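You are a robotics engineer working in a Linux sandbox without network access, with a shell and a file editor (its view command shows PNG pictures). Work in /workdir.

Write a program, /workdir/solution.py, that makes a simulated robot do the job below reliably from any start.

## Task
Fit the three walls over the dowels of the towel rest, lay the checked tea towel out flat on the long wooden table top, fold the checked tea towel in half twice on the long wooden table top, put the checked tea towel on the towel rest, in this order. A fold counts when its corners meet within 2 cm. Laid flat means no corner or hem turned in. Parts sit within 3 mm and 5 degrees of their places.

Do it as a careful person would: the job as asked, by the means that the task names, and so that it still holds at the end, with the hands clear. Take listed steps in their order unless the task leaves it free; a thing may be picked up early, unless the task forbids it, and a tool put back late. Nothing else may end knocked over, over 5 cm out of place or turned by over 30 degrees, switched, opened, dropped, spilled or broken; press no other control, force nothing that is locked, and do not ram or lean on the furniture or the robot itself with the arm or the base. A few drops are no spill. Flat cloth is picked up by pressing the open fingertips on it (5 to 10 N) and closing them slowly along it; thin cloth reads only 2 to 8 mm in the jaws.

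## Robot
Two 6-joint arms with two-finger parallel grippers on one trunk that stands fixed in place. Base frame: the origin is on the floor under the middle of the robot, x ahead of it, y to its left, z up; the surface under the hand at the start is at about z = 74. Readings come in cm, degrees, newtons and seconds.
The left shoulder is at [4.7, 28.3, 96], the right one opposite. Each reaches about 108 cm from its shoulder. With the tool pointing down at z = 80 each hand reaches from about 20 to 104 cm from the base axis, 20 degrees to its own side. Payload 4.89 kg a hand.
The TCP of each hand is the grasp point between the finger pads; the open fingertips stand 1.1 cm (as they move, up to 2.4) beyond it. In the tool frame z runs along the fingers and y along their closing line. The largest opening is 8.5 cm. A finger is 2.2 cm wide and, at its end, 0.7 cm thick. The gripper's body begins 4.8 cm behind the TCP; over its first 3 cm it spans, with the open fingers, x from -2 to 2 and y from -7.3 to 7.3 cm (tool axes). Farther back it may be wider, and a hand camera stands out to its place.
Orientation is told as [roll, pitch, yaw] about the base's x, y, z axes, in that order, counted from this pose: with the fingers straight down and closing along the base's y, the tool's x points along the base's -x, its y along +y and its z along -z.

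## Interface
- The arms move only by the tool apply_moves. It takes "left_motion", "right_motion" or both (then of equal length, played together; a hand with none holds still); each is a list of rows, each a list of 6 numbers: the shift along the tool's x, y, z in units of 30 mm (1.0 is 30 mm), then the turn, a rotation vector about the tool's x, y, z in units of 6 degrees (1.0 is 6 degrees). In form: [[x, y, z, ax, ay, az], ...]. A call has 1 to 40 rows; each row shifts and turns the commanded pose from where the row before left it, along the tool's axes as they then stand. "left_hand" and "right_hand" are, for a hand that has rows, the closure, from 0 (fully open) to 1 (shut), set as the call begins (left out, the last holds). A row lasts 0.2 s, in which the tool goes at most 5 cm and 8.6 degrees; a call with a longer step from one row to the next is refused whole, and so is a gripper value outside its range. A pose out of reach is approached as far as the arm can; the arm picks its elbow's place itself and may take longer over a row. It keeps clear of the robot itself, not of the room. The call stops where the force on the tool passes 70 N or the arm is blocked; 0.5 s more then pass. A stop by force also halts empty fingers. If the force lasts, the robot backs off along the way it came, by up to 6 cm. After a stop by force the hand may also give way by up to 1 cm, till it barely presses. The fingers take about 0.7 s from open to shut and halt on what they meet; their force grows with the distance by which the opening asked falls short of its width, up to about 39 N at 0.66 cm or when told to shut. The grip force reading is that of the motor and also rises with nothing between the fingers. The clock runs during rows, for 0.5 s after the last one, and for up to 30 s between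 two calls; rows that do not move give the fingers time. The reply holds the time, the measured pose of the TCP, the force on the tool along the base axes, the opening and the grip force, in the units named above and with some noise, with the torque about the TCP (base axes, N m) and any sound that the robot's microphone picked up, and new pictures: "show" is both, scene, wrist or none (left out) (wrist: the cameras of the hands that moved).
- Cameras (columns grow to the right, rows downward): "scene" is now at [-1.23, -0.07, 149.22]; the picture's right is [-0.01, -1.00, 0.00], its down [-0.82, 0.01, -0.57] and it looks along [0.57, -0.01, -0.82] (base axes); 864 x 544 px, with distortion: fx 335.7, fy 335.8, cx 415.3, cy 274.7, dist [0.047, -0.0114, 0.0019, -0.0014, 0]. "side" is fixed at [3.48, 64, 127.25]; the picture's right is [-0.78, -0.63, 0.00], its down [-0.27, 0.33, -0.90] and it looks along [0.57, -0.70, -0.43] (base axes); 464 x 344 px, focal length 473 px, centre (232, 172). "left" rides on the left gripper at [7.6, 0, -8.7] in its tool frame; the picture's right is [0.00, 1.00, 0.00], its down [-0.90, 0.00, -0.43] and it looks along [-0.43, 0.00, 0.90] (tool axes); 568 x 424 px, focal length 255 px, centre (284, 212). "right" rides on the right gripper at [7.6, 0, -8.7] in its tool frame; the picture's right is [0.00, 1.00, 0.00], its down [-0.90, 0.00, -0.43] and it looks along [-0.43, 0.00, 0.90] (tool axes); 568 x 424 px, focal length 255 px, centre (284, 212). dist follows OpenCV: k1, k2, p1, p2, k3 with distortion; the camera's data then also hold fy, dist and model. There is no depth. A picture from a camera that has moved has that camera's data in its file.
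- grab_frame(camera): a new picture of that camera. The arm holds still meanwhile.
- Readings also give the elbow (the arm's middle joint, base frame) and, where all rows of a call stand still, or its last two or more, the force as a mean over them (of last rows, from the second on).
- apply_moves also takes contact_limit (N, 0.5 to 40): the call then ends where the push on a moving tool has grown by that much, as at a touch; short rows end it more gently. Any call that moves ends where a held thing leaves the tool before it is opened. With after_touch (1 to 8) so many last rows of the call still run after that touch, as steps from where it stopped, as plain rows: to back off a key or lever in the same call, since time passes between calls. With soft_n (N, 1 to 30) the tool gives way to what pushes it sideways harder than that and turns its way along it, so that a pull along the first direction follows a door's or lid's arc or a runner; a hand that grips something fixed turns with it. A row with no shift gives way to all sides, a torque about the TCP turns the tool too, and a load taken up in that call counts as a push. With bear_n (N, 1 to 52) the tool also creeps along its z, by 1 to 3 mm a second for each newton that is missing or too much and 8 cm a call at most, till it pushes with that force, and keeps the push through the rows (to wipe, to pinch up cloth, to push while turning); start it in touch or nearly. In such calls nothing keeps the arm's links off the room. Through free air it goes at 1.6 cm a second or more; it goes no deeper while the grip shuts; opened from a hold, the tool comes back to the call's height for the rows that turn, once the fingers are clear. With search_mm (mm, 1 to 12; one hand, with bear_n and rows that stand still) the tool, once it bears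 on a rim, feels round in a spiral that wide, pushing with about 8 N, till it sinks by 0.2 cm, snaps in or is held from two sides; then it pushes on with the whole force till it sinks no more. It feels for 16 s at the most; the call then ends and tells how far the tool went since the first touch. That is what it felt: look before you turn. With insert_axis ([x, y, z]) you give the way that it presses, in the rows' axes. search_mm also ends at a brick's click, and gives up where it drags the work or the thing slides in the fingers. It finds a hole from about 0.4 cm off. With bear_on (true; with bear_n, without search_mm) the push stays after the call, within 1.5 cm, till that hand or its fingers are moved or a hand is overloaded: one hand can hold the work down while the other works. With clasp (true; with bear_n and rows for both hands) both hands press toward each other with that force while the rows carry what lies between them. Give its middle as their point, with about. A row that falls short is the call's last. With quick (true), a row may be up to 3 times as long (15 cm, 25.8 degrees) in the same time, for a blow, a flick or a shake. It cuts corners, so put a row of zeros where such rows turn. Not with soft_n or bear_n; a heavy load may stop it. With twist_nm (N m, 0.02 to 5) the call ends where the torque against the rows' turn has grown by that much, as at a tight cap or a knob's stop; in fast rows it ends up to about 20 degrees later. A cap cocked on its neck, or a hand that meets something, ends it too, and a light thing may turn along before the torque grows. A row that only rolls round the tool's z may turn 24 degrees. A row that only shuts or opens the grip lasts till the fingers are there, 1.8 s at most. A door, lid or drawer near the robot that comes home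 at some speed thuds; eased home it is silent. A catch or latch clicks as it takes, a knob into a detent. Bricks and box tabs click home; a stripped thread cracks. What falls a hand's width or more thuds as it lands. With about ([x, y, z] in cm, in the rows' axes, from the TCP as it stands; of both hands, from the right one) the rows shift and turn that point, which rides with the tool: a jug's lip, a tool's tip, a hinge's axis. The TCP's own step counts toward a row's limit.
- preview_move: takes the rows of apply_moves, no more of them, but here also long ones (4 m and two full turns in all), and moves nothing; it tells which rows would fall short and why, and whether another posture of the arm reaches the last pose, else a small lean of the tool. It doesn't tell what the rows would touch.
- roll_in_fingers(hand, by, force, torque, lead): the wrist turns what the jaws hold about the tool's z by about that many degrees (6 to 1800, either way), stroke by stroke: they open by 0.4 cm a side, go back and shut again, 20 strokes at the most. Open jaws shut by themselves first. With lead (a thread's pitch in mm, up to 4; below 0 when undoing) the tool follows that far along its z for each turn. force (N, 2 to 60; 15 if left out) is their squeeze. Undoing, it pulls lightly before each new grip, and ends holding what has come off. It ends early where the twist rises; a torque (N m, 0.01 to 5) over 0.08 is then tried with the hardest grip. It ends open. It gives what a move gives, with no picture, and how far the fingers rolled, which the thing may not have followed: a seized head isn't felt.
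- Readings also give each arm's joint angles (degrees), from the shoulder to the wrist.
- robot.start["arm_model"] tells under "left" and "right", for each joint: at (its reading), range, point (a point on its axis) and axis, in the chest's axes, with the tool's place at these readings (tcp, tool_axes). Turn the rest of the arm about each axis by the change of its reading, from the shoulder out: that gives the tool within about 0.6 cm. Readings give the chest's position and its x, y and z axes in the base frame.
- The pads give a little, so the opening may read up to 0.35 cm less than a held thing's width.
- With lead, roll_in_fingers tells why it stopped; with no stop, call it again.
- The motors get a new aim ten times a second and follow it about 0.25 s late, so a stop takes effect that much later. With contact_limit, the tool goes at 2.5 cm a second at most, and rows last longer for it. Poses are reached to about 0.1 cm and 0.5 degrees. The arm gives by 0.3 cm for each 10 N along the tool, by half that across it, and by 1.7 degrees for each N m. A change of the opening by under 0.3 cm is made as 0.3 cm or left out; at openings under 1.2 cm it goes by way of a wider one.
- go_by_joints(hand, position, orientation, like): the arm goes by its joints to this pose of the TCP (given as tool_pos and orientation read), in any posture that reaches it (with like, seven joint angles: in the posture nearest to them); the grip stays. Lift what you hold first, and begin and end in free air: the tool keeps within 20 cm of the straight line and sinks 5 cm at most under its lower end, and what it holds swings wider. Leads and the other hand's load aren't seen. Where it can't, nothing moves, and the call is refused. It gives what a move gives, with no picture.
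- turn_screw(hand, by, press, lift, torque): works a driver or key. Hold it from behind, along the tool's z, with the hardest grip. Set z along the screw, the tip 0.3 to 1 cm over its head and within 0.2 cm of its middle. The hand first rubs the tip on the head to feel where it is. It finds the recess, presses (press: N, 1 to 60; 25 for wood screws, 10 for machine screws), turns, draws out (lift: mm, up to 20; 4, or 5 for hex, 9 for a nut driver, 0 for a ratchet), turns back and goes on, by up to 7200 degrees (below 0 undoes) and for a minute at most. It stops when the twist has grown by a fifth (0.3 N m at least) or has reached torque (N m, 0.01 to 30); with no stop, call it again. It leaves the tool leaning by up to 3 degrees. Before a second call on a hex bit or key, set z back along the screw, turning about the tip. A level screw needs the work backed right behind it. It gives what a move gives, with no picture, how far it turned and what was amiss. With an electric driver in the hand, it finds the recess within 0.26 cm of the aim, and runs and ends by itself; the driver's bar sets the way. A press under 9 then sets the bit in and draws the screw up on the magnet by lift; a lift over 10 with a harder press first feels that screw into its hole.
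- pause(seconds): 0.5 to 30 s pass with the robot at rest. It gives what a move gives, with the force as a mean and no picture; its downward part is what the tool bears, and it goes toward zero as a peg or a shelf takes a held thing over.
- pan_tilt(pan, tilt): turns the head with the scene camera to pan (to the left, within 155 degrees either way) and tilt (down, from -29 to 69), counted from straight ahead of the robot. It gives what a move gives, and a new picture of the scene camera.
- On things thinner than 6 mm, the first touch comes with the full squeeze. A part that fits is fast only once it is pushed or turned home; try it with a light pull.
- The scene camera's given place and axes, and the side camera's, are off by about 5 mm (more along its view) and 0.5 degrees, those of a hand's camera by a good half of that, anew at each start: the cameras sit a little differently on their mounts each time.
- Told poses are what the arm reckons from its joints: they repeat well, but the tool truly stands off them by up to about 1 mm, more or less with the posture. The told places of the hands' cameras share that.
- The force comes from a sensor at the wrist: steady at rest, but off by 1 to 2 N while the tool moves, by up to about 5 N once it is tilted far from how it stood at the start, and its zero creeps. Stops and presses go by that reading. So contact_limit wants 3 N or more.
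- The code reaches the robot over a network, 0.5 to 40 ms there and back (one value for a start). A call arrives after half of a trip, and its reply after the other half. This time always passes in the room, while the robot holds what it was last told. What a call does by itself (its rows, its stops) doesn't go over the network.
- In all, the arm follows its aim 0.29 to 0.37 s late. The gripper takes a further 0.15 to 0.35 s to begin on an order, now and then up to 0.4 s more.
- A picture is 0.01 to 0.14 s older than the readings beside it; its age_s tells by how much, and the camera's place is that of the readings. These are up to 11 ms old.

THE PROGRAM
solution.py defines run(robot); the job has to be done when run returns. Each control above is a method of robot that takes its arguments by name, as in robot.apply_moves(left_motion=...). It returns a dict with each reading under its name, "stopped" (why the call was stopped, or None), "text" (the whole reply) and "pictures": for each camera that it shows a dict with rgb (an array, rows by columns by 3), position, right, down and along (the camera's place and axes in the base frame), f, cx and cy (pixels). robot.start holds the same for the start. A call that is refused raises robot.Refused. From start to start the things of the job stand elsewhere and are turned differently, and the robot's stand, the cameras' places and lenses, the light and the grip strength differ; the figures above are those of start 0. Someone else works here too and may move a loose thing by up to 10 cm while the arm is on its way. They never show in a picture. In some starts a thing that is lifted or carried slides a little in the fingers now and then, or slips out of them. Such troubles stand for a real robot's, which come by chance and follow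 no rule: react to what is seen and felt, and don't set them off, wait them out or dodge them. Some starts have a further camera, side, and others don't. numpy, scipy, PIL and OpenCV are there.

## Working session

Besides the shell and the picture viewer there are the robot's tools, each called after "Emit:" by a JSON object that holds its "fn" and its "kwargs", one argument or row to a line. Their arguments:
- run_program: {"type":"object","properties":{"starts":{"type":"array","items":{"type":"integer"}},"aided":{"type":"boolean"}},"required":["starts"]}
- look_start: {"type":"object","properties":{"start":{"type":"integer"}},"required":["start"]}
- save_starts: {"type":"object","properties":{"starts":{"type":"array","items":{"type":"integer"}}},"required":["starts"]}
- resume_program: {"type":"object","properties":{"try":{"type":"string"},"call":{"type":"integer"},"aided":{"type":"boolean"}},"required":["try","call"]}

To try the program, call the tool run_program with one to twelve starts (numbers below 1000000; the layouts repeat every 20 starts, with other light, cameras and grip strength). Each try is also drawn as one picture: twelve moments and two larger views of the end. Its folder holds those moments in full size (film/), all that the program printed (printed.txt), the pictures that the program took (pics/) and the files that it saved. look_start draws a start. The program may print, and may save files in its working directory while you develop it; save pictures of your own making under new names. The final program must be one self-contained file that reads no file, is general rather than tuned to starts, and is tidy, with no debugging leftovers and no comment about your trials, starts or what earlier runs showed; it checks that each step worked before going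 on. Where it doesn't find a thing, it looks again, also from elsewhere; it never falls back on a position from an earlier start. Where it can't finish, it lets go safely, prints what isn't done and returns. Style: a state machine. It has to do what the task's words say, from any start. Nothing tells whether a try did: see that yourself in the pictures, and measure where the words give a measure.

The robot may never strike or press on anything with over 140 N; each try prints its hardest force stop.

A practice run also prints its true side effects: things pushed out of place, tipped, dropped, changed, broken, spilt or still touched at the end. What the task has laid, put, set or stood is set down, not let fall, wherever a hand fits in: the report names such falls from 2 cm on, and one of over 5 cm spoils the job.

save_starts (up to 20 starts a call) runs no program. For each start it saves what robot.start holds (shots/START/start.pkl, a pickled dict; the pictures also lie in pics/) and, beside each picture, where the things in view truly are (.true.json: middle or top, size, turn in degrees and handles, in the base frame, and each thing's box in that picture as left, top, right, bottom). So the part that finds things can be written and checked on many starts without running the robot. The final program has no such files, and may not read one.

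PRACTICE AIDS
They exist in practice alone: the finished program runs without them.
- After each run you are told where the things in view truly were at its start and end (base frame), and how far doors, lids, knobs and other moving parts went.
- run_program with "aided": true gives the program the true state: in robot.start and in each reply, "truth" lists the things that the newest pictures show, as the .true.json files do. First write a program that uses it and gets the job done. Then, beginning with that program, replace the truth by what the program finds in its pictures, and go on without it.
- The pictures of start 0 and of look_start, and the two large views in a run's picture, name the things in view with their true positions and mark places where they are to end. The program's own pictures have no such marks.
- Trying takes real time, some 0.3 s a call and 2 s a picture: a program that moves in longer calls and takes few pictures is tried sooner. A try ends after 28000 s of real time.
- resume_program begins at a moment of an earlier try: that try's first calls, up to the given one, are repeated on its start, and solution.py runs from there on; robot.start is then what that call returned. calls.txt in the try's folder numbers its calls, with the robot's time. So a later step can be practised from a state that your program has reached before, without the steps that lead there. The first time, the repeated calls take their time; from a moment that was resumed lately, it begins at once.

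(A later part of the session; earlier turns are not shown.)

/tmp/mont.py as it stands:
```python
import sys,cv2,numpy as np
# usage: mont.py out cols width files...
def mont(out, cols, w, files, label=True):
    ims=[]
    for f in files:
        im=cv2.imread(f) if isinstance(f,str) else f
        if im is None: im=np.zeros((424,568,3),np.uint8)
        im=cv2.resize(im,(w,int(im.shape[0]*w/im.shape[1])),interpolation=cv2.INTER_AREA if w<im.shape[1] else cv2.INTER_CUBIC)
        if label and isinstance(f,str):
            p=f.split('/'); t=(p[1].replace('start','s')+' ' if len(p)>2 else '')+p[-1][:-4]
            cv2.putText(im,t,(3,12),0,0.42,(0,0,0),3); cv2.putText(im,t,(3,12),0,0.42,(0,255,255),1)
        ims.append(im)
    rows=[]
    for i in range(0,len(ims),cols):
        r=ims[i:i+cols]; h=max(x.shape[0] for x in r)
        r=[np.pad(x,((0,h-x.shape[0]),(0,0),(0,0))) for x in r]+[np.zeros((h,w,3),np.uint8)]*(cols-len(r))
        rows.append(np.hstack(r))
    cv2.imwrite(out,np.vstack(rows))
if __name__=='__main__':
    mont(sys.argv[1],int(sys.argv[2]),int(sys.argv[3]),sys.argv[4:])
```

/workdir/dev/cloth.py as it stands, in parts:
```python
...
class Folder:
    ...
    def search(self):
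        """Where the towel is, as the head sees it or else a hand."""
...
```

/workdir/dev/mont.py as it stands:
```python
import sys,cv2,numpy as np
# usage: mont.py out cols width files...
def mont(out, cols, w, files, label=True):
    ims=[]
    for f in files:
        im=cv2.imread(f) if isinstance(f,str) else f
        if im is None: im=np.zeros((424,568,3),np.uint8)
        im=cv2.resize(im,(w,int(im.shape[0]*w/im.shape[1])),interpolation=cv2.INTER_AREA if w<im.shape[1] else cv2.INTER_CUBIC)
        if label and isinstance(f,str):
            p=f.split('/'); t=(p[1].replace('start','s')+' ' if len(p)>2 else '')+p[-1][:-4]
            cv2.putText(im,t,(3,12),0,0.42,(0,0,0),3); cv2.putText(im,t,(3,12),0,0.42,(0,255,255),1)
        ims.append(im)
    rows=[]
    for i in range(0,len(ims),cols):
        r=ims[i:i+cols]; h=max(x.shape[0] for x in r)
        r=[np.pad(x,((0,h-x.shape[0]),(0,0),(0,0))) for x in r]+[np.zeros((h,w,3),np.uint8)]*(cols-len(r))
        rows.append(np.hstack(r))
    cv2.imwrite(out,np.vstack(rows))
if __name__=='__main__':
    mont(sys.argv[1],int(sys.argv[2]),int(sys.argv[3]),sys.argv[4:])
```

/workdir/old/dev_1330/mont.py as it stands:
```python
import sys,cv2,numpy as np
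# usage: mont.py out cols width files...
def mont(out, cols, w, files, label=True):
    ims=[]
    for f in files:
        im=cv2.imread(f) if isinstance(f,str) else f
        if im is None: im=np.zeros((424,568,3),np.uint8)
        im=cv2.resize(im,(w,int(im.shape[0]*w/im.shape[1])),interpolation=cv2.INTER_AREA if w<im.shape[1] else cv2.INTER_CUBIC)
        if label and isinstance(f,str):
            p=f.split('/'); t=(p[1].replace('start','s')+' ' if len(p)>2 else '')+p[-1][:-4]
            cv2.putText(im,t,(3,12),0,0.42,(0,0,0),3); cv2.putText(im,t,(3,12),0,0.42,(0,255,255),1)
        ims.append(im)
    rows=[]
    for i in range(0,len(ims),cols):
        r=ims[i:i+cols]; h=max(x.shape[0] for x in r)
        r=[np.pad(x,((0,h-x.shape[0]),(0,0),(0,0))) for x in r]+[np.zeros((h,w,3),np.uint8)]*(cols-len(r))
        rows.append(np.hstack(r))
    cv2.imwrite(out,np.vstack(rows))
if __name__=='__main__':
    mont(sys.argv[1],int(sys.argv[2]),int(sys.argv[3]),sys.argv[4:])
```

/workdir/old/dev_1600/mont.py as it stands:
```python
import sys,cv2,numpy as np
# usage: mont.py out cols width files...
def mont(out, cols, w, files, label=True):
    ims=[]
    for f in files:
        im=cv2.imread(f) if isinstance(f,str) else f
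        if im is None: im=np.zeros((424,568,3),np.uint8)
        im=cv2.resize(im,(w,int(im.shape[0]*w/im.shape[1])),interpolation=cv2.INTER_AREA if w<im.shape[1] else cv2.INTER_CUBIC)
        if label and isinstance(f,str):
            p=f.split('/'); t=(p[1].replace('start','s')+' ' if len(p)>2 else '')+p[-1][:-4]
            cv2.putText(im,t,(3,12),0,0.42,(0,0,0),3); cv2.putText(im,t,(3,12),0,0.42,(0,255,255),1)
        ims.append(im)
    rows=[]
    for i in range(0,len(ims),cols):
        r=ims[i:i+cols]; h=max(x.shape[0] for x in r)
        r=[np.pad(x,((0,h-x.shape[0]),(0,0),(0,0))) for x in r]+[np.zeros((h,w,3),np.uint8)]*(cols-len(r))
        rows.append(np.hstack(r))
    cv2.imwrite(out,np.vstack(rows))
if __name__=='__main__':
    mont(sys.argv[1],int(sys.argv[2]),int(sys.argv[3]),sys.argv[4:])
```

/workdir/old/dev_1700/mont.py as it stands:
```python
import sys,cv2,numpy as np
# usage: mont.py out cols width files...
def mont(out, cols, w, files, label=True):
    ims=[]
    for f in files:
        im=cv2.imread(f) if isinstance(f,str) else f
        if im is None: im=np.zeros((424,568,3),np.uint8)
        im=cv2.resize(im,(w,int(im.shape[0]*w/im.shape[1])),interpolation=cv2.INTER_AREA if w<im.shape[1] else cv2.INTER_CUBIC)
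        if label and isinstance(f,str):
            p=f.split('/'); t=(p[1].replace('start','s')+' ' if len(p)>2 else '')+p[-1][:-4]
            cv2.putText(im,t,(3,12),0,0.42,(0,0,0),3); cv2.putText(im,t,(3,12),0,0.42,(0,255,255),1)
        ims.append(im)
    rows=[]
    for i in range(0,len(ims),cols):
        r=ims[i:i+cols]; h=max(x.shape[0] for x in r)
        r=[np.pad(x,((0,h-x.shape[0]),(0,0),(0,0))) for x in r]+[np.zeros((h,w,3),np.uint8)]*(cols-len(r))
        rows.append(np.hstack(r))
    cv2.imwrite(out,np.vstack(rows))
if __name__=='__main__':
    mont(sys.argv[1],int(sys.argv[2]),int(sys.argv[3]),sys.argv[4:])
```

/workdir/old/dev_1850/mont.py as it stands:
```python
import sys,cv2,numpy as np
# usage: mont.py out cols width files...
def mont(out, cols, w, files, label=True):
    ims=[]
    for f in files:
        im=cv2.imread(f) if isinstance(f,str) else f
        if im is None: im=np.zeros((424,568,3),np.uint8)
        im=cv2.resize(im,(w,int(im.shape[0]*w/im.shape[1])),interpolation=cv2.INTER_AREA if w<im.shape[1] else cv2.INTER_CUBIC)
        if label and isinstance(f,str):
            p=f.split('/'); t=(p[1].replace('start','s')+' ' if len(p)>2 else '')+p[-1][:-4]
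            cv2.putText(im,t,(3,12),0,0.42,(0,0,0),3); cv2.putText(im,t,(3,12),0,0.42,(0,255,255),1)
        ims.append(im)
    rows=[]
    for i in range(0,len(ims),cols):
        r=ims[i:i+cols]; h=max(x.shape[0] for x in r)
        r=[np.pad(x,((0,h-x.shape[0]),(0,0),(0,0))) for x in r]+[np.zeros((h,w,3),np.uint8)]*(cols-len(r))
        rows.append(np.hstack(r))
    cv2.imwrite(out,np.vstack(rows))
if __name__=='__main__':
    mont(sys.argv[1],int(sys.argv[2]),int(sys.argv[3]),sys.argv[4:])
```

```bash
cd /workdir && cat runs/043_start61/printed.txt | head; sed -n 2,8p runs/043_start61/log.txt | cut -c1-200; sed -n 2,8p runs/044_start98/log.txt | cut -c1-200; ls runs/044_start98/sk_* | tail -45 | tr '\n' ' '; python3 dev/mont.py v/a.png 6 200 runs/043_start61/sk_03[2-7]*.png runs/044_start98/sk_02[0-5]*.png
```

```text
Setback in fit_wall: the right hand's move ended early: stopped in row 3 (right hand): the held thing left the tool; the commanded pose is now the measured one
Setback in fit_wall: the right hand's move ended early: stopped in row 4 (right hand): the held thing left the tool; the commanded pose is now the measured one
Setback in lay_again: operands could not be broadcast together with shapes (6,) (2,) 
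Setback in lay_again: operands could not be broadcast together with shapes (6,) (2,) 
Setback in lay_again: operands could not be broadcast together with shapes (6,) (2,) 
Setback in lay_again: operands could not be broadcast together with shapes (6,) (2,) 
Not done: the first fold, the second fold, putting the towel on the rest
[  10|  5.4] STATE calibrate
[  50| 35.8] calibrated left [ 0.4   0.07 -0.11  0.16  0.24  0.29] [ 50.61 -16.11 -88.93] 0.05 [6, 6, 5, 6, 4, 4, 5]
[  50| 35.8] STATE locate_rest
[  50| 35.8] STATE calibrate
[  85| 61.3] calibrated right [ 0.33 -0.04 -0.1   0.33  0.04 -0.21] [ 50.52 -16.17 -88.92] 0.04 [6, 6, 6, 5, 4, 4, 5]
[  85| 61.3] STATE locate_rest
[  85| 61.3] STATE check_walls
[  10|  5.2] STATE calibrate
[  55| 35.4] calibrated left [ 0.17  0.02  0.02 -0.04  0.16 -0.48] [ 65.96 -14.5  -96.99] 0.06 [6, 6, 5, 5, 5, 5, 6]
[  55| 35.4] STATE locate_rest
[  55| 35.4] STATE calibrate
[  87| 61.0] calibrated right [ 0.07 -0.05 -0.55 -0.32  0.04 -0.74] [ 65.83 -14.46 -96.88] 0.04 [6, 6, 4, 4, 5, 5, 5]
[  87| 61.0] STATE locate_rest
[  87| 61.0] STATE check_walls
runs/044_start98/sk_054_snap2.png runs/044_start98/sk_055_survey.png runs/044_start98/sk_056_close.png runs/044_start98/sk_057_close.png runs/044_start98/sk_058_close.png runs/044_start98/sk_059_close.png runs/044_start98/sk_060_snap2.png runs/044_start98/sk_061_snap2.png runs/044_start98/sk_062_snap2.png runs/044_start98/sk_063_survey.png runs/044_start98/sk_064_close.png runs/044_start98/sk_065_close.png runs/044_start98/sk_066_close.png runs/044_start98/sk_067_close.png runs/044_start98/sk_068_snap2.png runs/044_start98/sk_069_snap2.png runs/044_start98/sk_070_snap2.png runs/044_start98/sk_071_survey.png runs/044_start98/sk_072_close.png runs/044_start98/sk_073_close.png runs/044_start98/sk_074_snap1.png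 runs/044_start98/sk_075_snap1.png runs/044_start98/sk_076_survey.png runs/044_start98/sk_077_close.png runs/044_start98/sk_078_snap1.png runs/044_start98/sk_079_snap1.png runs/044_start98/sk_080_tail.png runs/044_start98/sk_081_close.png runs/044_start98/sk_082_snap2.png runs/044_start98/sk_083_snap2.png runs/044_start98/sk_084_survey.png runs/044_start98/sk_085_close.png runs/044_start98/sk_086_close.png runs/044_start98/sk_087_snap2.png runs/044_start98/sk_088_snap2.png runs/044_start98/sk_089_snap2.png runs/044_start98/sk_090_survey.png runs/044_start98/sk_091_close.png runs/044_start98/sk_092_close.png runs/044_start98/sk_093_close.png runs/044_start98/sk_094_close.png runs/044_start98/sk_095_snap2.png runs/044_start98/sk_096_snap2.png runs/044_start98/sk_097_snap2.png runs/044_start98/sk_098_survey.png 
```

View /workdir/v/a.png

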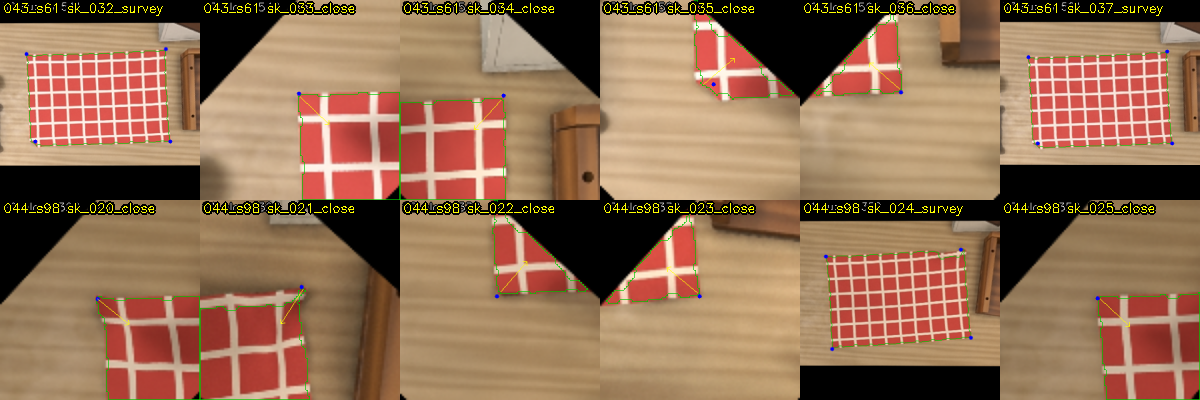

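```bash
cd /workdir && for s in 174 161 170 179; do echo == $s; grep "seen \[\[" runs/053_start$s/log.txt | python3 -c "
import sys,re,ast,numpy as np
for l in sys.stdin:
    m=re.match(r'\[ *(\d+)\| *([\d.]+)\]\s+seen (\[\[.*\]\]) ([\d.]+) ([\d.]+)',l)
    rt,t,K,op=int(m[1]),float(m[2]),np.array(ast.literal_eval(m[3])),float(m[4])
    if op<0.75: continue
    D=lambda i,j:np.linalg.norm(K[i,:2]-K[j,:2])
    print(rt,t,op,m[5],'z',(K[:,2]-74).round(1),'d02 %.1f d13 %.1f'%(D(0,2),D(1,3)),'edges %.1f %.1f %.1f %.1f'%(D(0,1),D(1,2),D(2,3),D(3,0)), K[0,:2],K[1,:2])
"; done; grep "snap" runs/053_start174/log.txt | cut -c1-200; ls runs/053_start174/sk_* | sed 's/.*sk_//' | tr '\n' ' '
```

```text
== 174
994 390.8 0.93 76.20 z [0.1 0.1 1.4 0.1] d02 52.0 d13 46.5 edges 41.1 25.8 41.3 28.7 [44.8 -4.3] [47.  36.7]
1141 440.9 0.8 77.40 z [0.1 0.1 0.3 0.1] d02 51.0 d13 44.3 edges 40.9 20.0 43.7 24.9 [47.1 -2.4] [52.8 38.1]
1379 515.8 0.77 76.80 z [0.1 0.1 0.3 0.1] d02 45.4 d13 50.0 edges 42.2 20.2 44.0 20.8 [49.   3.9] [51.3 46. ]
1563 565.0 0.89 75.30 z [0.1 0.1 0.3 0.1] d02 51.2 d13 49.5 edges 42.6 23.9 44.8 26.1 [35.3 -2.9] [37.3 39.7]
1604 589.0 0.92 75.30 z [0.1 0.1 0.3 0.1] d02 48.9 d13 51.5 edges 41.9 26.3 42.7 27.8 [34.1  2.5] [35.8 44.4]
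1656 618.6 0.95 75.00 z [0.1 0.1 0.5 0.1] d02 54.1 d13 49.5 edges 42.6 27.3 44.1 29.5 [32.5  2. ] [34.8 44.5]
1714 650.7 0.97 74.80 z [0.1 0.1 0.5 0.1] d02 54.2 d13 49.5 edges 42.7 27.4 44.1 29.4 [33.4  0.7] [35.3 43.4]
1866 700.4 0.81 76.00 z [0.1 0.1 0.5 0.1] d02 50.7 d13 47.4 edges 43.0 23.3 43.9 22.4 [49.  -4.4] [48.2 38.6]
2360 869.3 0.96 75.50 z [0.1 0.1 1.5 0.1] d02 52.7 d13 49.3 edges 42.7 26.6 43.0 28.9 [44.3 -4.4] [45.7 38.3]
2435 904.8 0.96 74.90 z [0.1 0.1 0.7 0.1] d02 54.2 d13 49.4 edges 42.3 27.7 44.4 29.3 [43.  -2.4] [44.4 39.9]
2516 936.2 1.0 74.60 z [0.1 0.1 0.5 0.1] d02 53.8 d13 50.4 edges 42.8 27.4 44.5 29.6 [41.7  0.3] [42.8 43.1]
2656 984.6 0.81 77.30 z [0.1 0.1 0.1 0.1] d02 50.8 d13 47.4 edges 43.0 23.3 44.0 22.4 [48.9 -4.4] [48.2 38.6]
== 161
978 396.6 0.97 75.50 z [0.2 0.1 0.8 0.1] d02 52.4 d13 52.2 edges 44.4 29.1 43.2 28.1 [34.5  2.5] [33.4 46.9]
1040 430.6 0.97 75.10 z [0.3 0.1 0.6 0.1] d02 54.3 d13 52.0 edges 44.4 29.4 44.2 29.3 [33.4  2.4] [34.2 46.8]
1113 466.3 0.98 74.50 z [0.5 0.1 0.5 0.1] d02 53.9 d13 52.1 edges 44.2 29.4 44.0 29.5 [33.2  2.7] [33.8 46.9]
1151 487.2 0.99 74.70 z [0.7 0.1 0.6 0.1] d02 52.4 d13 53.9 edges 44.1 29.3 44.4 29.6 [33.5  3.7] [33.5 47.8]
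1186 506.0 1.0 74.70 z [0.6 0.1 0.6 0.1] d02 53.1 d13 53.6 edges 44.3 29.4 44.5 29.6 [33.4  3.4] [33.5 47.7]
2176 783.2 0.86 76.30 z [1.4 0.1 0.4 0.1] d02 52.4 d13 45.4 edges 41.8 27.0 42.2 23.7 [62.5 47.2] [60.8  5.4]
2328 833.4 0.82 76.40 z [0.1 0.1 0.1 1.4] d02 50.3 d13 46.7 edges 44.8 23.0 42.0 20.6 [59.4 48.2] [57.3  3.4]
2525 886.8 0.89 75.40 z [0.1 0.1 0.1 0.1] d02 51.6 d13 48.2 edges 43.9 26.1 42.6 24.0 [62.5 48.1] [62.4  4.2]
2601 925.0 0.97 75.10 z [0.1 0.2 0.1 0.1] d02 54.1 d13 49.6 edges 44.2 29.4 42.7 27.4 [65.3 49.4] [62.7  5.3]
2669 959.7 0.99 74.60 z [0.1 0.1 0.1 0.1] d02 53.9 d13 50.3 edges 44.4 29.4 42.8 27.9 [65.3 49.2] [62.7  4.9]
2813 1005.8 0.89 75.40 z [0.1 0.1 0.2 0.1] d02 51.7 d13 48.6 edges 43.9 26.1 42.9 24.2 [62.4 48. ] [62.4  4.1]
== 170
1836 679.1 0.93 75.60 z [1.3 1.2 0.1 0.1] d02 51.1 d13 49.2 edges 42.6 26.6 42.2 27.1 [85.6  6.3] [84.5 48.9]
1914 715.9 0.92 75.00 z [0.6 1.  0.1 0.1] d02 50.1 d13 51.1 edges 42.5 28.6 41.7 27.5 [84.5  5.3] [86.3 47.8]
1992 750.6 0.97 75.00 z [0.6 1.  0.1 0.1] d02 51.7 d13 50.9 edges 43.1 28.9 42.6 27.5 [84.3  4.2] [86.3 47.3]
2148 803.5 0.84 75.90 z [0.5 1.1 0.1 0.1] d02 50.3 d13 48.2 edges 42.8 25.8 42.7 23.2 [85.1  5.9] [85.8 48.7]
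2310 855.3 0.77 75.20 z [0.5 1.1 0.1 0.1] d02 49.4 d13 47.6 edges 44.2 22.0 42.7 21.2 [77.8  5.2] [77.8 49.4]
2382 890.7 0.96 75.10 z [0.9 1.1 0.1 0.1] d02 50.8 d13 53.5 edges 43.3 28.6 43.7 28.9 [81.8  8.2] [80.5 51.5]
2453 926.5 0.99 75.10 z [0.6 1.1 0.1 0.1] d02 52.2 d13 53.0 edges 44.1 29.1 43.3 29.3 [82.1  6.7] [81.1 50.8]
2500 947.1 1.0 75.10 z [0.5 1.1 0.1 0.1] d02 53.6 d13 52.4 edges 44.2 29.2 44.0 29.4 [82.5  6. ] [81.  50.2]
== 179
1350 500.0 0.93 76.30 z [0.1 0.1 0.7 1. ] d02 52.3 d13 44.6 edges 40.2 22.8 42.4 28.9 [43.4 46.6] [49.3  6.8]
1439 533.2 0.88 75.80 z [0.1 0.1 1.1 0.8] d02 49.3 d13 44.8 edges 38.1 22.9 40.8 29.0 [43. 43.] [48.6  5.3]
1522 565.0 0.93 75.80 z [0.1 0.5 0.3 0.8] d02 51.5 d13 48.0 edges 40.4 25.3 43.3 28.9 [41.8 41. ] [45.9  0.8]
1674 614.9 0.83 76.40 z [0.1 2.4 0.4 0.7] d02 50.9 d13 47.9 edges 43.3 24.6 43.5 22.7 [47.7 46.9] [47.   3.6]
1742 646.5 0.85 76.30 z [0.1 2.3 0.4 0.4] d02 49.1 d13 50.6 edges 42.5 27.5 42.5 24.6 [47.8 46.8] [43.5  4.5]
1895 695.6 0.81 77.60 z [0.1 0.8 0.5 0.7] d02 50.6 d13 50.3 edges 42.8 24.8 44.5 25.7 [34.5 46. ] [34.5  3.2]
1978 727.9 0.93 76.30 z [0.1 2.3 0.6 0.6] d02 50.0 d13 52.5 edges 42.8 28.3 42.3 28.9 [33.8 47.4] [30.8  4.7]
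2034 757.5 0.97 76.10 z [0.1 2.1 0.5 0.7] d02 51.9 d13 52.6 edges 42.5 28.6 44.4 29.5 [33.8 47.6] [30.4  5.2]
2068 774.7 1.0 76.10 z [0.1 2.1 0.5 0.7] d02 53.6 d13 51.7 edges 43.4 28.7 44.4 29.5 [33.7 48.4] [30.8  5.1]
2099 791.8 1.0 76.10 z [0.1 2.1 0.5 0.7] d02 53.3 d13 52.4 edges 43.7 28.7 44.4 29.7 [33.7 48.4] [30.7  4.8]
[ 729|306.4]    snap settled [[0.1, -25.9, 1.1], [0.3, 10.8, -22.9], [-0.1, 26.3, 1.7], [0.6, -9.9, -23.3]]
[ 940|371.9]    snap settled [[0.7, -21.2, -25.6], [2.5, 20.9, -24.1], [1.9, 20.8, 0.8], [1.6, -20.6, 1.2]]
[1081|419.5]    snap settled [[0.8, -21.6, -22.3], [4.7, 21.4, -19.3], [3.2, 22.1, -1.5], [0.3, -21.5, -3.7]]
[1244|469.1]    snap settled [[1.7, -21.8, -18.7], [2.1, 21.7, -16.0], [2.0, 22.2, 1.9], [0.6, -21.1, -3.8]]
[1502|544.4]    snap settled [[-0.3, -22.4, -3.5], [-0.2, 21.0, -3.0], [0.4, 22.0, -22.0], [-0.3, -22.7, -22.4]]
[1804|679.4]    snap settled [[1.1, -22.6, -22.2], [1.9, 20.6, -21.4], [2.1, 22.3, -3.0], [0.2, -22.2, -3.7]]
[2183|800.2]    snap settled [[-0.0, -26.2, -0.2], [1.4, 11.1, -19.9], [-0.0, 26.3, 1.1], [-1.1, -11.4, -22.1]]
[2322|850.5]    snap settled [[-1.3, -22.1, -25.9], [-0.8, 20.5, -24.1], [1.2, 21.3, 1.2], [1.8, -21.9, 0.3]]
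[2596|963.5]    snap settled [[0.1, -22.5, -22.3], [1.8, 20.6, -21.2], [1.3, 22.5, -3.2], [-0.3, -22.0, -3.7]]
001_survey.png 002_close.png 003_survey.png 004_close.png 005_tail.png 006_close.png 007_snap2.png 008_survey.png 009_close.png 010_close.png 011_close.png 012_snap2.png 013_survey.png 014_close.png 015_close.png 016_close.png 017_close.png 018_snap2.png 019_survey.png 020_close.png 021_close.png 022_close.png 023_close.png 024_snap2.png 025_survey.png 026_close.png 027_close.png 028_close.png 029_survey.png 030_close.png 031_close.png 032_close.png 033_close.png 034_snap2.png 035_survey.png 036_close.png 037_close.png 038_close.png 039_close.png 040_survey.png 041_close.png 042_close.png 043_close.png 044_close.png 045_survey.png 046_close.png 047_close.png 048_close.png 049_close.png 050_survey.png 051_close.png 052_close.png 053_close.png 054_close.png 055_snap2.png 056_survey.png 057_close.png 058_survey.png 059_close.png 060_tail.png 061_close.png 062_snap2.png 063_survey.png 064_close.png 065_close.png 066_snap2.png 067_survey.png 068_close.png 069_close.png 070_close.png 071_close.png 072_survey.png 073_close.png 074_close.png 075_close.png 076_close.png 077_survey.png 078_close.png 079_close.png 080_close.png 081_close.png 082_snap2.png 083_survey.png 084_close.png 085_close.png 086_close.png 
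```

```bash
cd /workdir && python3 dev/ears.py 044,045,046,047,053 | cut -c1-200
```

```text
044_81 span 53 held R0 L2 free k1(out 22 z1.4) k3(out 24 z0.1) flap +32 -> k0:0.1 k1:0.3 k3:0.6 k2:1.0 open 0.89  L L L L L => draw_out
044_83 span 53 held R0 L2 free k1(out 24 z0.2) k3(out 6 z0.1) flap -34 -> k3:2.6 k2:0.1 k0:0.9 k1:0.1 open 0.83  L L L L L => draw_out
044_86 span 48 held R1 L3 free k0(out 19 z0.1) k2(out 22 z0.1) flap +37 -> k1:0.1 k0:0.1 k2:0.1 k3:0.1 open 0.80  L L L L => draw_out
044_86 span 51 held R0 L2 free k1(out 19 z0.1) k3(out 22 z0.2) flap -32 -> k3:1.0 k2:0.1 k0:0.6 k1:0.1 open 0.86  L
044_90 span 54 held R0 L2 free k1(out 22 z2.6) k3(out 20 z0.1) flap -30 -> k3:0.2 k2:0.1 k0:0.1 k1:0.5 open 0.94  L => fold_across
044_97 span 39 held R3 L2 free k0(out -25 z0.3) k1(out -19 z0.1) NOT DIAGONAL
044_97 span 49 held R2 L0 free k1(out 17 z0.1) k3(out 20 z1.6) flap -45 -> k1:1.5 k0:0.1 k2:1.6 k3:2.4 open 0.89  L => fold_across
044_98 span 53 held R3 L1 free k0(out 23 z0.6) k2(out 20 z0.6) flap -28 -> k0:0.1 k1:0.8 k3:0.1 k2:1.3 open 0.94  L L L L L => draw_out
044_98 span 53 held R3 L1 free k0(out 23 z0.9) k2(out 24 z0.3) flap -34 -> k0:0.1 k1:0.1 k3:0.1 k2:0.1 open 0.90  L
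045_101 span 53 held R0 L2 free k1(out 20 z1.7) k3(out 23 z0.1) flap +33 -> k0:0.1 k1:0.4 k3:0.1 k2:1.9 open 0.88 
045_104 span 52 held R0 L2 free k1(out 24 z0.1) k3(out 23 z0.1) flap -32 -> k3:0.1 k2:0.3 k0:3.6 k1:0.1 open 0.79  L L L L L
045_105 span 45 held R3 L1 free k0(out 16 z0.5) k2(out 20 z0.2) flap -29 -> k0:0.1 k1:0.1 k3:0.1 k2:2.4 open 0.82  L L L L => draw_out
045_107 span 47 held R1 L3 free k0(out 18 z0.1) k2(out 12 z0.1) flap -19 -> k2:0.5 k3:0.1 k1:0.1 k0:1.8 open 0.89  L L L
045_111 span 53 held R0 L2 free k1(out 22 z0.2) k3(out 22 z0.1) flap +32 -> k0:0.1 k1:0.1 k3:0.1 k2:1.9 open 0.85  L L L L L
045_112 span 53 held R0 L2 free k1(out 22 z0.9) k3(out 23 z0.1) flap -36 -> k3:0.1 k2:0.1 k0:0.2 k1:1.0 open 0.86  L L L L L
046_114 span 52 held R0 L2 free k1(out 18 z0.4) k3(out 21 z0.1) flap +33 -> k0:0.4 k1:0.1 k3:0.2 k2:0.4 open 0.85  L L L L => draw_out
046_114 span 50 held R0 L2 free k1(out 20 z0.5) k3(out 17 z0.1) flap +30 -> k0:0.1 k1:0.1 k3:0.1 k2:0.1 open 0.92  L
046_119 span 50 held R0 L2 free k1(out 21 z1.2) k3(out 15 z0.1) flap -33 -> k3:0.1 k2:0.3 k0:0.1 k1:0.1 open 0.91  L L L L L => fold_across
046_123 span 47 held R0 L2 free k1(out 19 z1.2) k3(out 11 z0.1) flap -37 -> k3:0.9 k2:0.1 k0:0.3 k1:2.5 open 0.92  L L => fold_across
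046_125 span 52 held R0 L2 free k1(out 21 z0.3) k3(out 24 z0.1) flap +33 -> k0:0.1 k1:0.1 k3:0.1 k2:0.4 open 0.93  L L L L L => draw_out
046_125 span 51 held R0 L2 free k1(out 21 z1.2) k3(out 19 z0.1) flap +28 -> k0:0.1 k1:0.1 k3:0.5 k2:1.9 open 0.94  => fold_across
046_128 span 52 held R0 L2 free k1(out 24 z0.4) k3(out 23 z0.1) flap +31 -> k0:0.1 k1:0.1 k3:0.1 k2:1.9 open 0.94  => fold_across
046_128 span 52 held R0 L2 free k1(out 24 z0.2) k3(out 20 z0.1) flap -34 -> k3:0.1 k2:0.1 k0:1.1 k1:0.2 open 0.83  L
046_131 span 52 held R0 L2 free k1(out 22 z0.7) k3(out 23 z0.1) flap -36 -> k3:0.1 k2:0.1 k0:0.1 k1:0.5 open 0.86  L L L => fold_across
047_140 span 53 held R0 L2 free k1(out 23 z0.1) k3(out 23 z0.1) flap +30 -> k0:0.1 k1:0.1 k3:0.2 k2:1.7 open 0.97  [3, 3, 3, 3] => fold_across
047_140 span 50 held R2 L0 free k1(out 19 z0.8) k3(out 22 z0.7) flap +37 -> k2:0.1 k3:0.1 k1:0.1 k0:0.1 open 0.90  [3, 3, 2, 0] L
047_142 span 51 held R2 L0 free k1(out 19 z0.1) k3(out 19 z0.1) flap -30 -> k1:1.8 k0:0.6 k2:0.1 k3:0.1 open 0.90  [1, 3, 0, 3] L L => draw_out
047_146 span 49 held R0 L2 free k1(out 19 z0.4) k3(out 24 z0.1) flap +34 -> k0:0.1 k1:0.1 k3:0.1 k2:1.9 open 0.94  [3, 1, 3, 3] L L => fold_across
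047_146 span 52 held R2 L0 free k1(out 21 z0.1) k3(out 23 z0.5) flap -30 -> k1:1.4 k0:1.4 k2:0.2 k3:0.5 open 0.86  [1, 3, 2, 3] L L => draw_out
047_150 span 52 held R2 L0 free k1(out 17 z0.1) k3(out 21 z0.1) flap +29 -> k2:0.3 k3:0.2 k1:0.1 k0:2.0 open 0.88  [3, 3, 3, 3] L L L L
047_153 span 52 held R0 L2 free k1(out 25 z1.4) k3(out 16 z0.1) flap -33 -> k3:0.6 k2:0.3 k0:0.1 k1:1.3 open 0.90  [0, 3, 0, 3] L L L => draw_out
047_153 span 37 held R2 L3 free k0(out -1 z1.5) k1(out -1 z0.1) NOT DIAGONAL
047_153 span 51 held R0 L2 free k1(out 19 z1.2) k3(out 16 z0.1) flap -30 -> k3:2.1 k2:0.8 k0:1.0 k1:1.7 open 0.88  [1, 3, 0, 3] L L => draw_out
047_156 span 49 held R0 L2 free k1(out 19 z0.4) k3(out 23 z0.1) flap +35 -> k0:0.1 k1:0.1 k3:0.2 k2:1.2 open 0.95  [3, 3, 0, 3] L L => fold_across
053_161 span 52 held R0 L2 free k1(out 22 z0.3) k3(out 22 z0.1) flap +31 -> k0:0.2 k1:0.1 k3:0.1 k2:0.8 open 0.97  [3, 3, 3, 3] => fold_across
053_161 span 52 held R2 L0 free k1(out 22 z0.1) k3(out 18 z0.1) flap +38 -> k2:0.4 k3:0.1 k1:0.1 k0:1.4 open 0.86  [3, 0, 0, 2] L L L
053_167 span 41 held R3 L2 free k0(out -22 z0.9) k1(out -25 z0.1) NOT DIAGONAL
053_170 span 39 held R1 L0 free k2(out -2 z1.2) k3(out -10 z0.1) NOT DIAGONAL
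053_170 span 51 held R3 L1 free k0(out 23 z0.1) k2(out 19 z0.6) flap +33 -> k3:0.1 k2:0.1 k0:1.3 k1:1.2 open 0.93  [1, 3, 2, 3] L L => fold_across
053_172 span 43 held R0 L1 free k2(out -5 z2.2) k3(out 4 z0.1) NOT DIAGONAL
053_172 span 45 held R2 L0 free k1(out 8 z0.3) k3(out 21 z0.1) flap -28 -> k1:0.2 k0:0.1 k2:1.4 k3:0.1 open 0.92  [3, 3, 2, 3] => fold_across
053_174 span 52 held R0 L2 free k1(out 24 z0.1) k3(out 24 z0.1) flap +33 -> k0:0.1 k1:0.1 k3:0.1 k2:1.4 open 0.93  [3, 0, 3, 2] L L L L => draw_out
053_174 span 52 held R0 L2 free k1(out 20 z1.9) k3(out 23 z0.1) flap +31 -> k0:0.1 k1:0.1 k3:0.1 k2:1.5 open 0.96  [3, 1, 3, 2] L
053_179 span 53 held R2 L0 free k1(out 19 z0.1) k3(out 23 z1.8) flap -32 -> k1:0.1 k0:0.1 k2:0.7 k3:1.0 open 0.93  [1, 3, 2, 3] L L => fold_across
```

```bash
cd /workdir && cat > dev/hang.py <<'E'
import sys,re,glob,numpy as np,ast
for d in sorted(sum([glob.glob(f'/workdir/runs/{r}_*') for r in sys.argv[1].split(',')],[])):
    try: L=open(d+'/log.txt').read().split('\n')
    except: continue
    last=None; pre=''; lying=None
    for i,l in enumerate(L):
        if 'STATE' in l and 'survey' not in l and 'check' not in l: last=l.split('STATE')[1].strip()
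        m=re.search(r'snap (\w+) (\[\[.*\]\])',l)
        if m and m[1]=='settled':
            K=np.array(ast.literal_eval(m[2])); low=np.argsort(K[:,2])[:2]; low=low[np.argsort(K[low,1])]
            s=' '.join('k%d(x%+.1f y%+.0f z%.1f)'%(k,*K[k]) for k in low)
            if last in('double_over','turn_over'): pre=s
            elif last=='open_out':
                st=[x for x in L[i:i+12] if 'corners' in x]
                print(d.split('/')[-1].replace('start',''),'diag',pre,'| lying',lying,'| open',s,st[0].split('corners')[1][:13] if st else '')
        m=re.search(r'seen (\[\[.*\]\]) ([\d.]+) ([\d.]+)',l)
        if m and last in('double_over','turn_over'): lying=(np.array(ast.literal_eval(m[1]))[:,2]-74).round(1).tolist()
E
python3 dev/hang.py 044,045,046,047,053 | cut -c1-210
```

```text
044_81 diag  | lying [0.8, 1.4, 2.7, 0.1] | open k0(x+3.2 y-22 z-25.9) k1(x-1.4 y+20 z-23.6) 
044_83 diag  | lying [0.2, 0.2, 1.6, 0.1] | open k3(x-5.7 y-19 z-15.7) k2(x-1.6 y+21 z-25.8) 
044_83 diag  | lying [0.1, 0.9, 0.7, 1.7] | open k2(x+2.8 y-23 z-25.2) k3(x-0.7 y+20 z-26.8) 
044_86 diag  | lying [0.1, 0.7, 0.1, 0.1] | open k1(x-2.2 y-18 z-25.1) k0(x+0.4 y+13 z-24.2) 
044_86 diag  | lying [1.4, 0.1, 0.9, 0.2] | open k3(x-1.7 y-18 z-23.3) k2(x-0.9 y+23 z-21.8) 
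044_90 diag  | lying [0.2, 2.6, 0.3, 0.1] | open k3(x-2.2 y-23 z-23.0) k2(x+2.5 y+21 z-27.9) 
044_97 diag  | lying [0.1, 0.1, 0.1, 1.6] | open k1(x-2.5 y-21 z-22.9) k0(x+0.6 y+21 z-26.2) 
044_98 diag  | lying [0.6, 0.1, 0.6, 0.9] | open k0(x+2.3 y-22 z-23.8) k1(x-2.7 y+21 z-25.3) 
044_98 diag  | lying [0.9, 1.2, 0.3, 1.4] | open k0(x+1.0 y-23 z-23.6) k1(x+1.1 y+20 z-24.7) 
045_101 diag  | lying [1.2, 1.7, 3.7, 0.1] | open k0(x+2.1 y-20 z-25.6) k1(x+3.7 y+18 z-20.8) 
045_104 diag  | lying [3.6, 0.1, 0.8, 0.1] | open k3(x+3.4 y-16 z-21.4) k2(x-0.4 y+19 z-26.0) 
045_105 diag  | lying [0.5, 0.1, 0.2, 0.1] | open k0(x+3.3 y-20 z-19.1) k1(x-2.1 y+17 z-23.4) 
045_107 diag  | lying [0.1, 0.1, 0.1, 0.1] | open k2(x-1.5 y-23 z-23.9) k3(x-2.8 y+21 z-24.8) 
045_111 diag  | lying [0.1, 0.2, 2.0, 0.1] | open k0(x+0.6 y-20 z-26.1) k1(x-3.0 y+21 z-22.1) 
045_112 diag  | lying [0.8, 0.9, 1.0, 0.1] | open k3(x-0.6 y-22 z-23.2) k2(x+0.1 y+22 z-25.4) 
046_114 diag  | lying [0.1, 0.4, 1.2, 0.1] | open k0(x+1.2 y-20 z-26.2) k1(x-2.0 y+23 z-19.9) 
046_114 diag  | lying [1.1, 0.5, 0.1, 0.1] | open k0(x+1.9 y-20 z-25.7) k1(x-3.3 y+23 z-21.0) 
046_119 diag  | lying [1.0, 1.2, 0.4, 0.1] | open k3(x+5.5 y-24 z-21.4) k2(x-0.8 y+18 z-27.5) 
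046_123 diag  | lying [0.1, 1.2, 0.1, 0.1] | open k3(x-4.0 y-19 z-24.5) k2(x+0.4 y+22 z-24.4) 
046_125 diag  | lying [0.1, 0.3, 2.2, 0.1] | open k0(x+4.5 y-20 z-25.7) k1(x-1.3 y+20 z-23.6) 
046_125 diag  | lying [1.1, 1.2, 1.3, 0.1] | open k0(x+2.4 y-22 z-24.4) k1(x-1.8 y+21 z-25.0) 
046_128 diag  | lying [0.2, 0.4, 1.0, 0.1] | open k0(x+2.7 y-20 z-26.1) k1(x-1.9 y+23 z-22.3) 
046_128 diag  | lying [1.2, 0.2, 0.3, 0.1] | open k3(x-2.0 y-23 z-22.1) k2(x+5.5 y+20 z-25.6) 
046_131 diag  | lying [1.0, 0.7, 0.1, 0.1] | open k3(x-0.0 y-22 z-22.1) k2(x+5.1 y+20 z-25.4) 
047_140 diag k3(x-0.2 y-11 z-22.2) k1(x+0.4 y+11 z-22.4) | lying [0.2, 0.1, 2.1, 0.1] | open k0(x+1.3 y-19 z-25.7) k1(x-0.8 y+22 z-22.6)  [3, 3, 3, 3]
047_140 diag k1(x+1.4 y-12 z-17.0) k3(x-0.5 y+8 z-21.8) | lying [1.5, 0.8, 0.1, 0.7] | open k2(x-0.3 y-22 z-25.8) k3(x-1.1 y+20 z-24.2)  [3, 3, 2, 0]
047_142 diag k1(x-0.9 y-10 z-20.8) k3(x+1.6 y+13 z-17.0) | lying [0.1, 0.1, 0.1, 0.1] | open k1(x-1.5 y-22 z-21.4) k0(x-0.3 y+20 z-26.8)  [1, 3, 0, 3]
047_142 diag k3(x-0.3 y-11 z-21.1) k1(x+1.9 y+10 z-21.5) | lying [0.1, 2.1, 1.2, 0.1] | open k0(x+1.6 y-22 z-25.9) k1(x+0.3 y+21 z-23.1) 
047_146 diag k3(x+6.7 y-11 z-16.9) k1(x-0.7 y+9 z-17.9) | lying [1.4, 0.4, 1.1, 0.1] | open k0(x+0.7 y-20 z-25.7) k1(x+1.9 y+21 z-22.1)  [3, 1, 3, 3]
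047_146 diag k1(x-1.9 y-11 z-22.1) k3(x-1.4 y+11 z-22.5) | lying [1.3, 0.1, 0.1, 0.5] | open k1(x-1.6 y-19 z-22.9) k0(x-2.4 y+20 z-25.0)  [1, 3, 2, 3]
047_150 diag k1(x-1.2 y-13 z-18.7) k3(x-1.2 y+9 z-21.6) | lying [1.2, 0.1, 0.3, 0.1] | open k2(x+1.1 y-22 z-25.6) k3(x-3.2 y+22 z-22.6)  [3, 3, 3, 3]
047_153 diag k3(x-0.4 y-13 z-18.4) k1(x+2.0 y+9 z-23.5) | lying [0.1, 1.4, 0.5, 0.1] | open k3(x+0.0 y-21 z-22.1) k2(x+3.6 y+20 z-25.8)  [0, 3, 0, 3]
047_153 diag k3(x-2.1 y-10 z-18.4) k1(x+1.5 y+13 z-19.1) | lying [0.2, 1.2, 0.8, 0.1] | open k3(x-2.9 y-21 z-19.6) k2(x+5.1 y+20 z-25.7)  [1, 3, 0, 3]
047_156 diag k3(x+4.7 y-10 z-21.2) k1(x+0.3 y+8 z-19.0) | lying [0.1, 0.4, 2.2, 0.1] | open k0(x+0.9 y-22 z-25.7) k1(x-1.0 y+21 z-27.6)  [3, 3, 0, 3]
053_161 diag k3(x+0.3 y-12 z-21.0) k1(x-0.3 y+11 z-21.8) | lying [1.3, 0.3, 0.5, 0.1] | open k0(x+1.0 y-22 z-26.0) k1(x-3.2 y+22 z-23.7)  [3, 3, 3, 3]
053_161 diag k1(x-0.4 y-10 z-23.8) k3(x+0.6 y+11 z-20.0) | lying [0.1, 0.1, 0.6, 0.1] | open k2(x+1.5 y-20 z-26.6) k3(x-0.7 y+24 z-21.6)  [3, 0, 0, 2]
053_170 diag k0(x+0.7 y-11 z-22.9) k2(x+2.7 y+13 z-19.3) | lying [0.1, 1.5, 0.6, 0.1] | open k3(x-0.9 y-20 z-25.0) k2(x+0.3 y+21 z-24.5)  [1, 3, 2, 3]
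053_172 diag k1(x+1.0 y-17 z-10.0) k3(x-1.7 y+13 z-23.6) | lying [3.4, 0.3, 0.6, 0.1] | open k1(x-1.1 y-22 z-23.9) k0(x+1.5 y+21 z-25.9)  [3, 3, 2, 3]
053_174 diag k3(x+0.6 y-10 z-23.3) k1(x+0.3 y+11 z-22.9) | lying [0.4, 0.1, 1.0, 0.1] | open k0(x+0.7 y-21 z-25.6) k1(x+2.5 y+21 z-24.1)  [3, 0, 3, 2]
053_174 diag k3(x-1.1 y-11 z-22.1) k1(x+1.4 y+11 z-19.9) | lying [0.3, 1.9, 1.0, 0.1] | open k0(x-1.3 y-22 z-25.9) k1(x-0.8 y+20 z-24.1)  [3, 1, 3, 2]
053_179 diag k1(x-1.7 y-9 z-19.3) k3(x+3.1 y+11 z-19.6) | lying [0.8, 0.1, 1.2, 1.8] | open k1(x-0.9 y-22 z-21.3) k0(x-2.6 y+20 z-25.8)  [1, 3, 2, 3]
```

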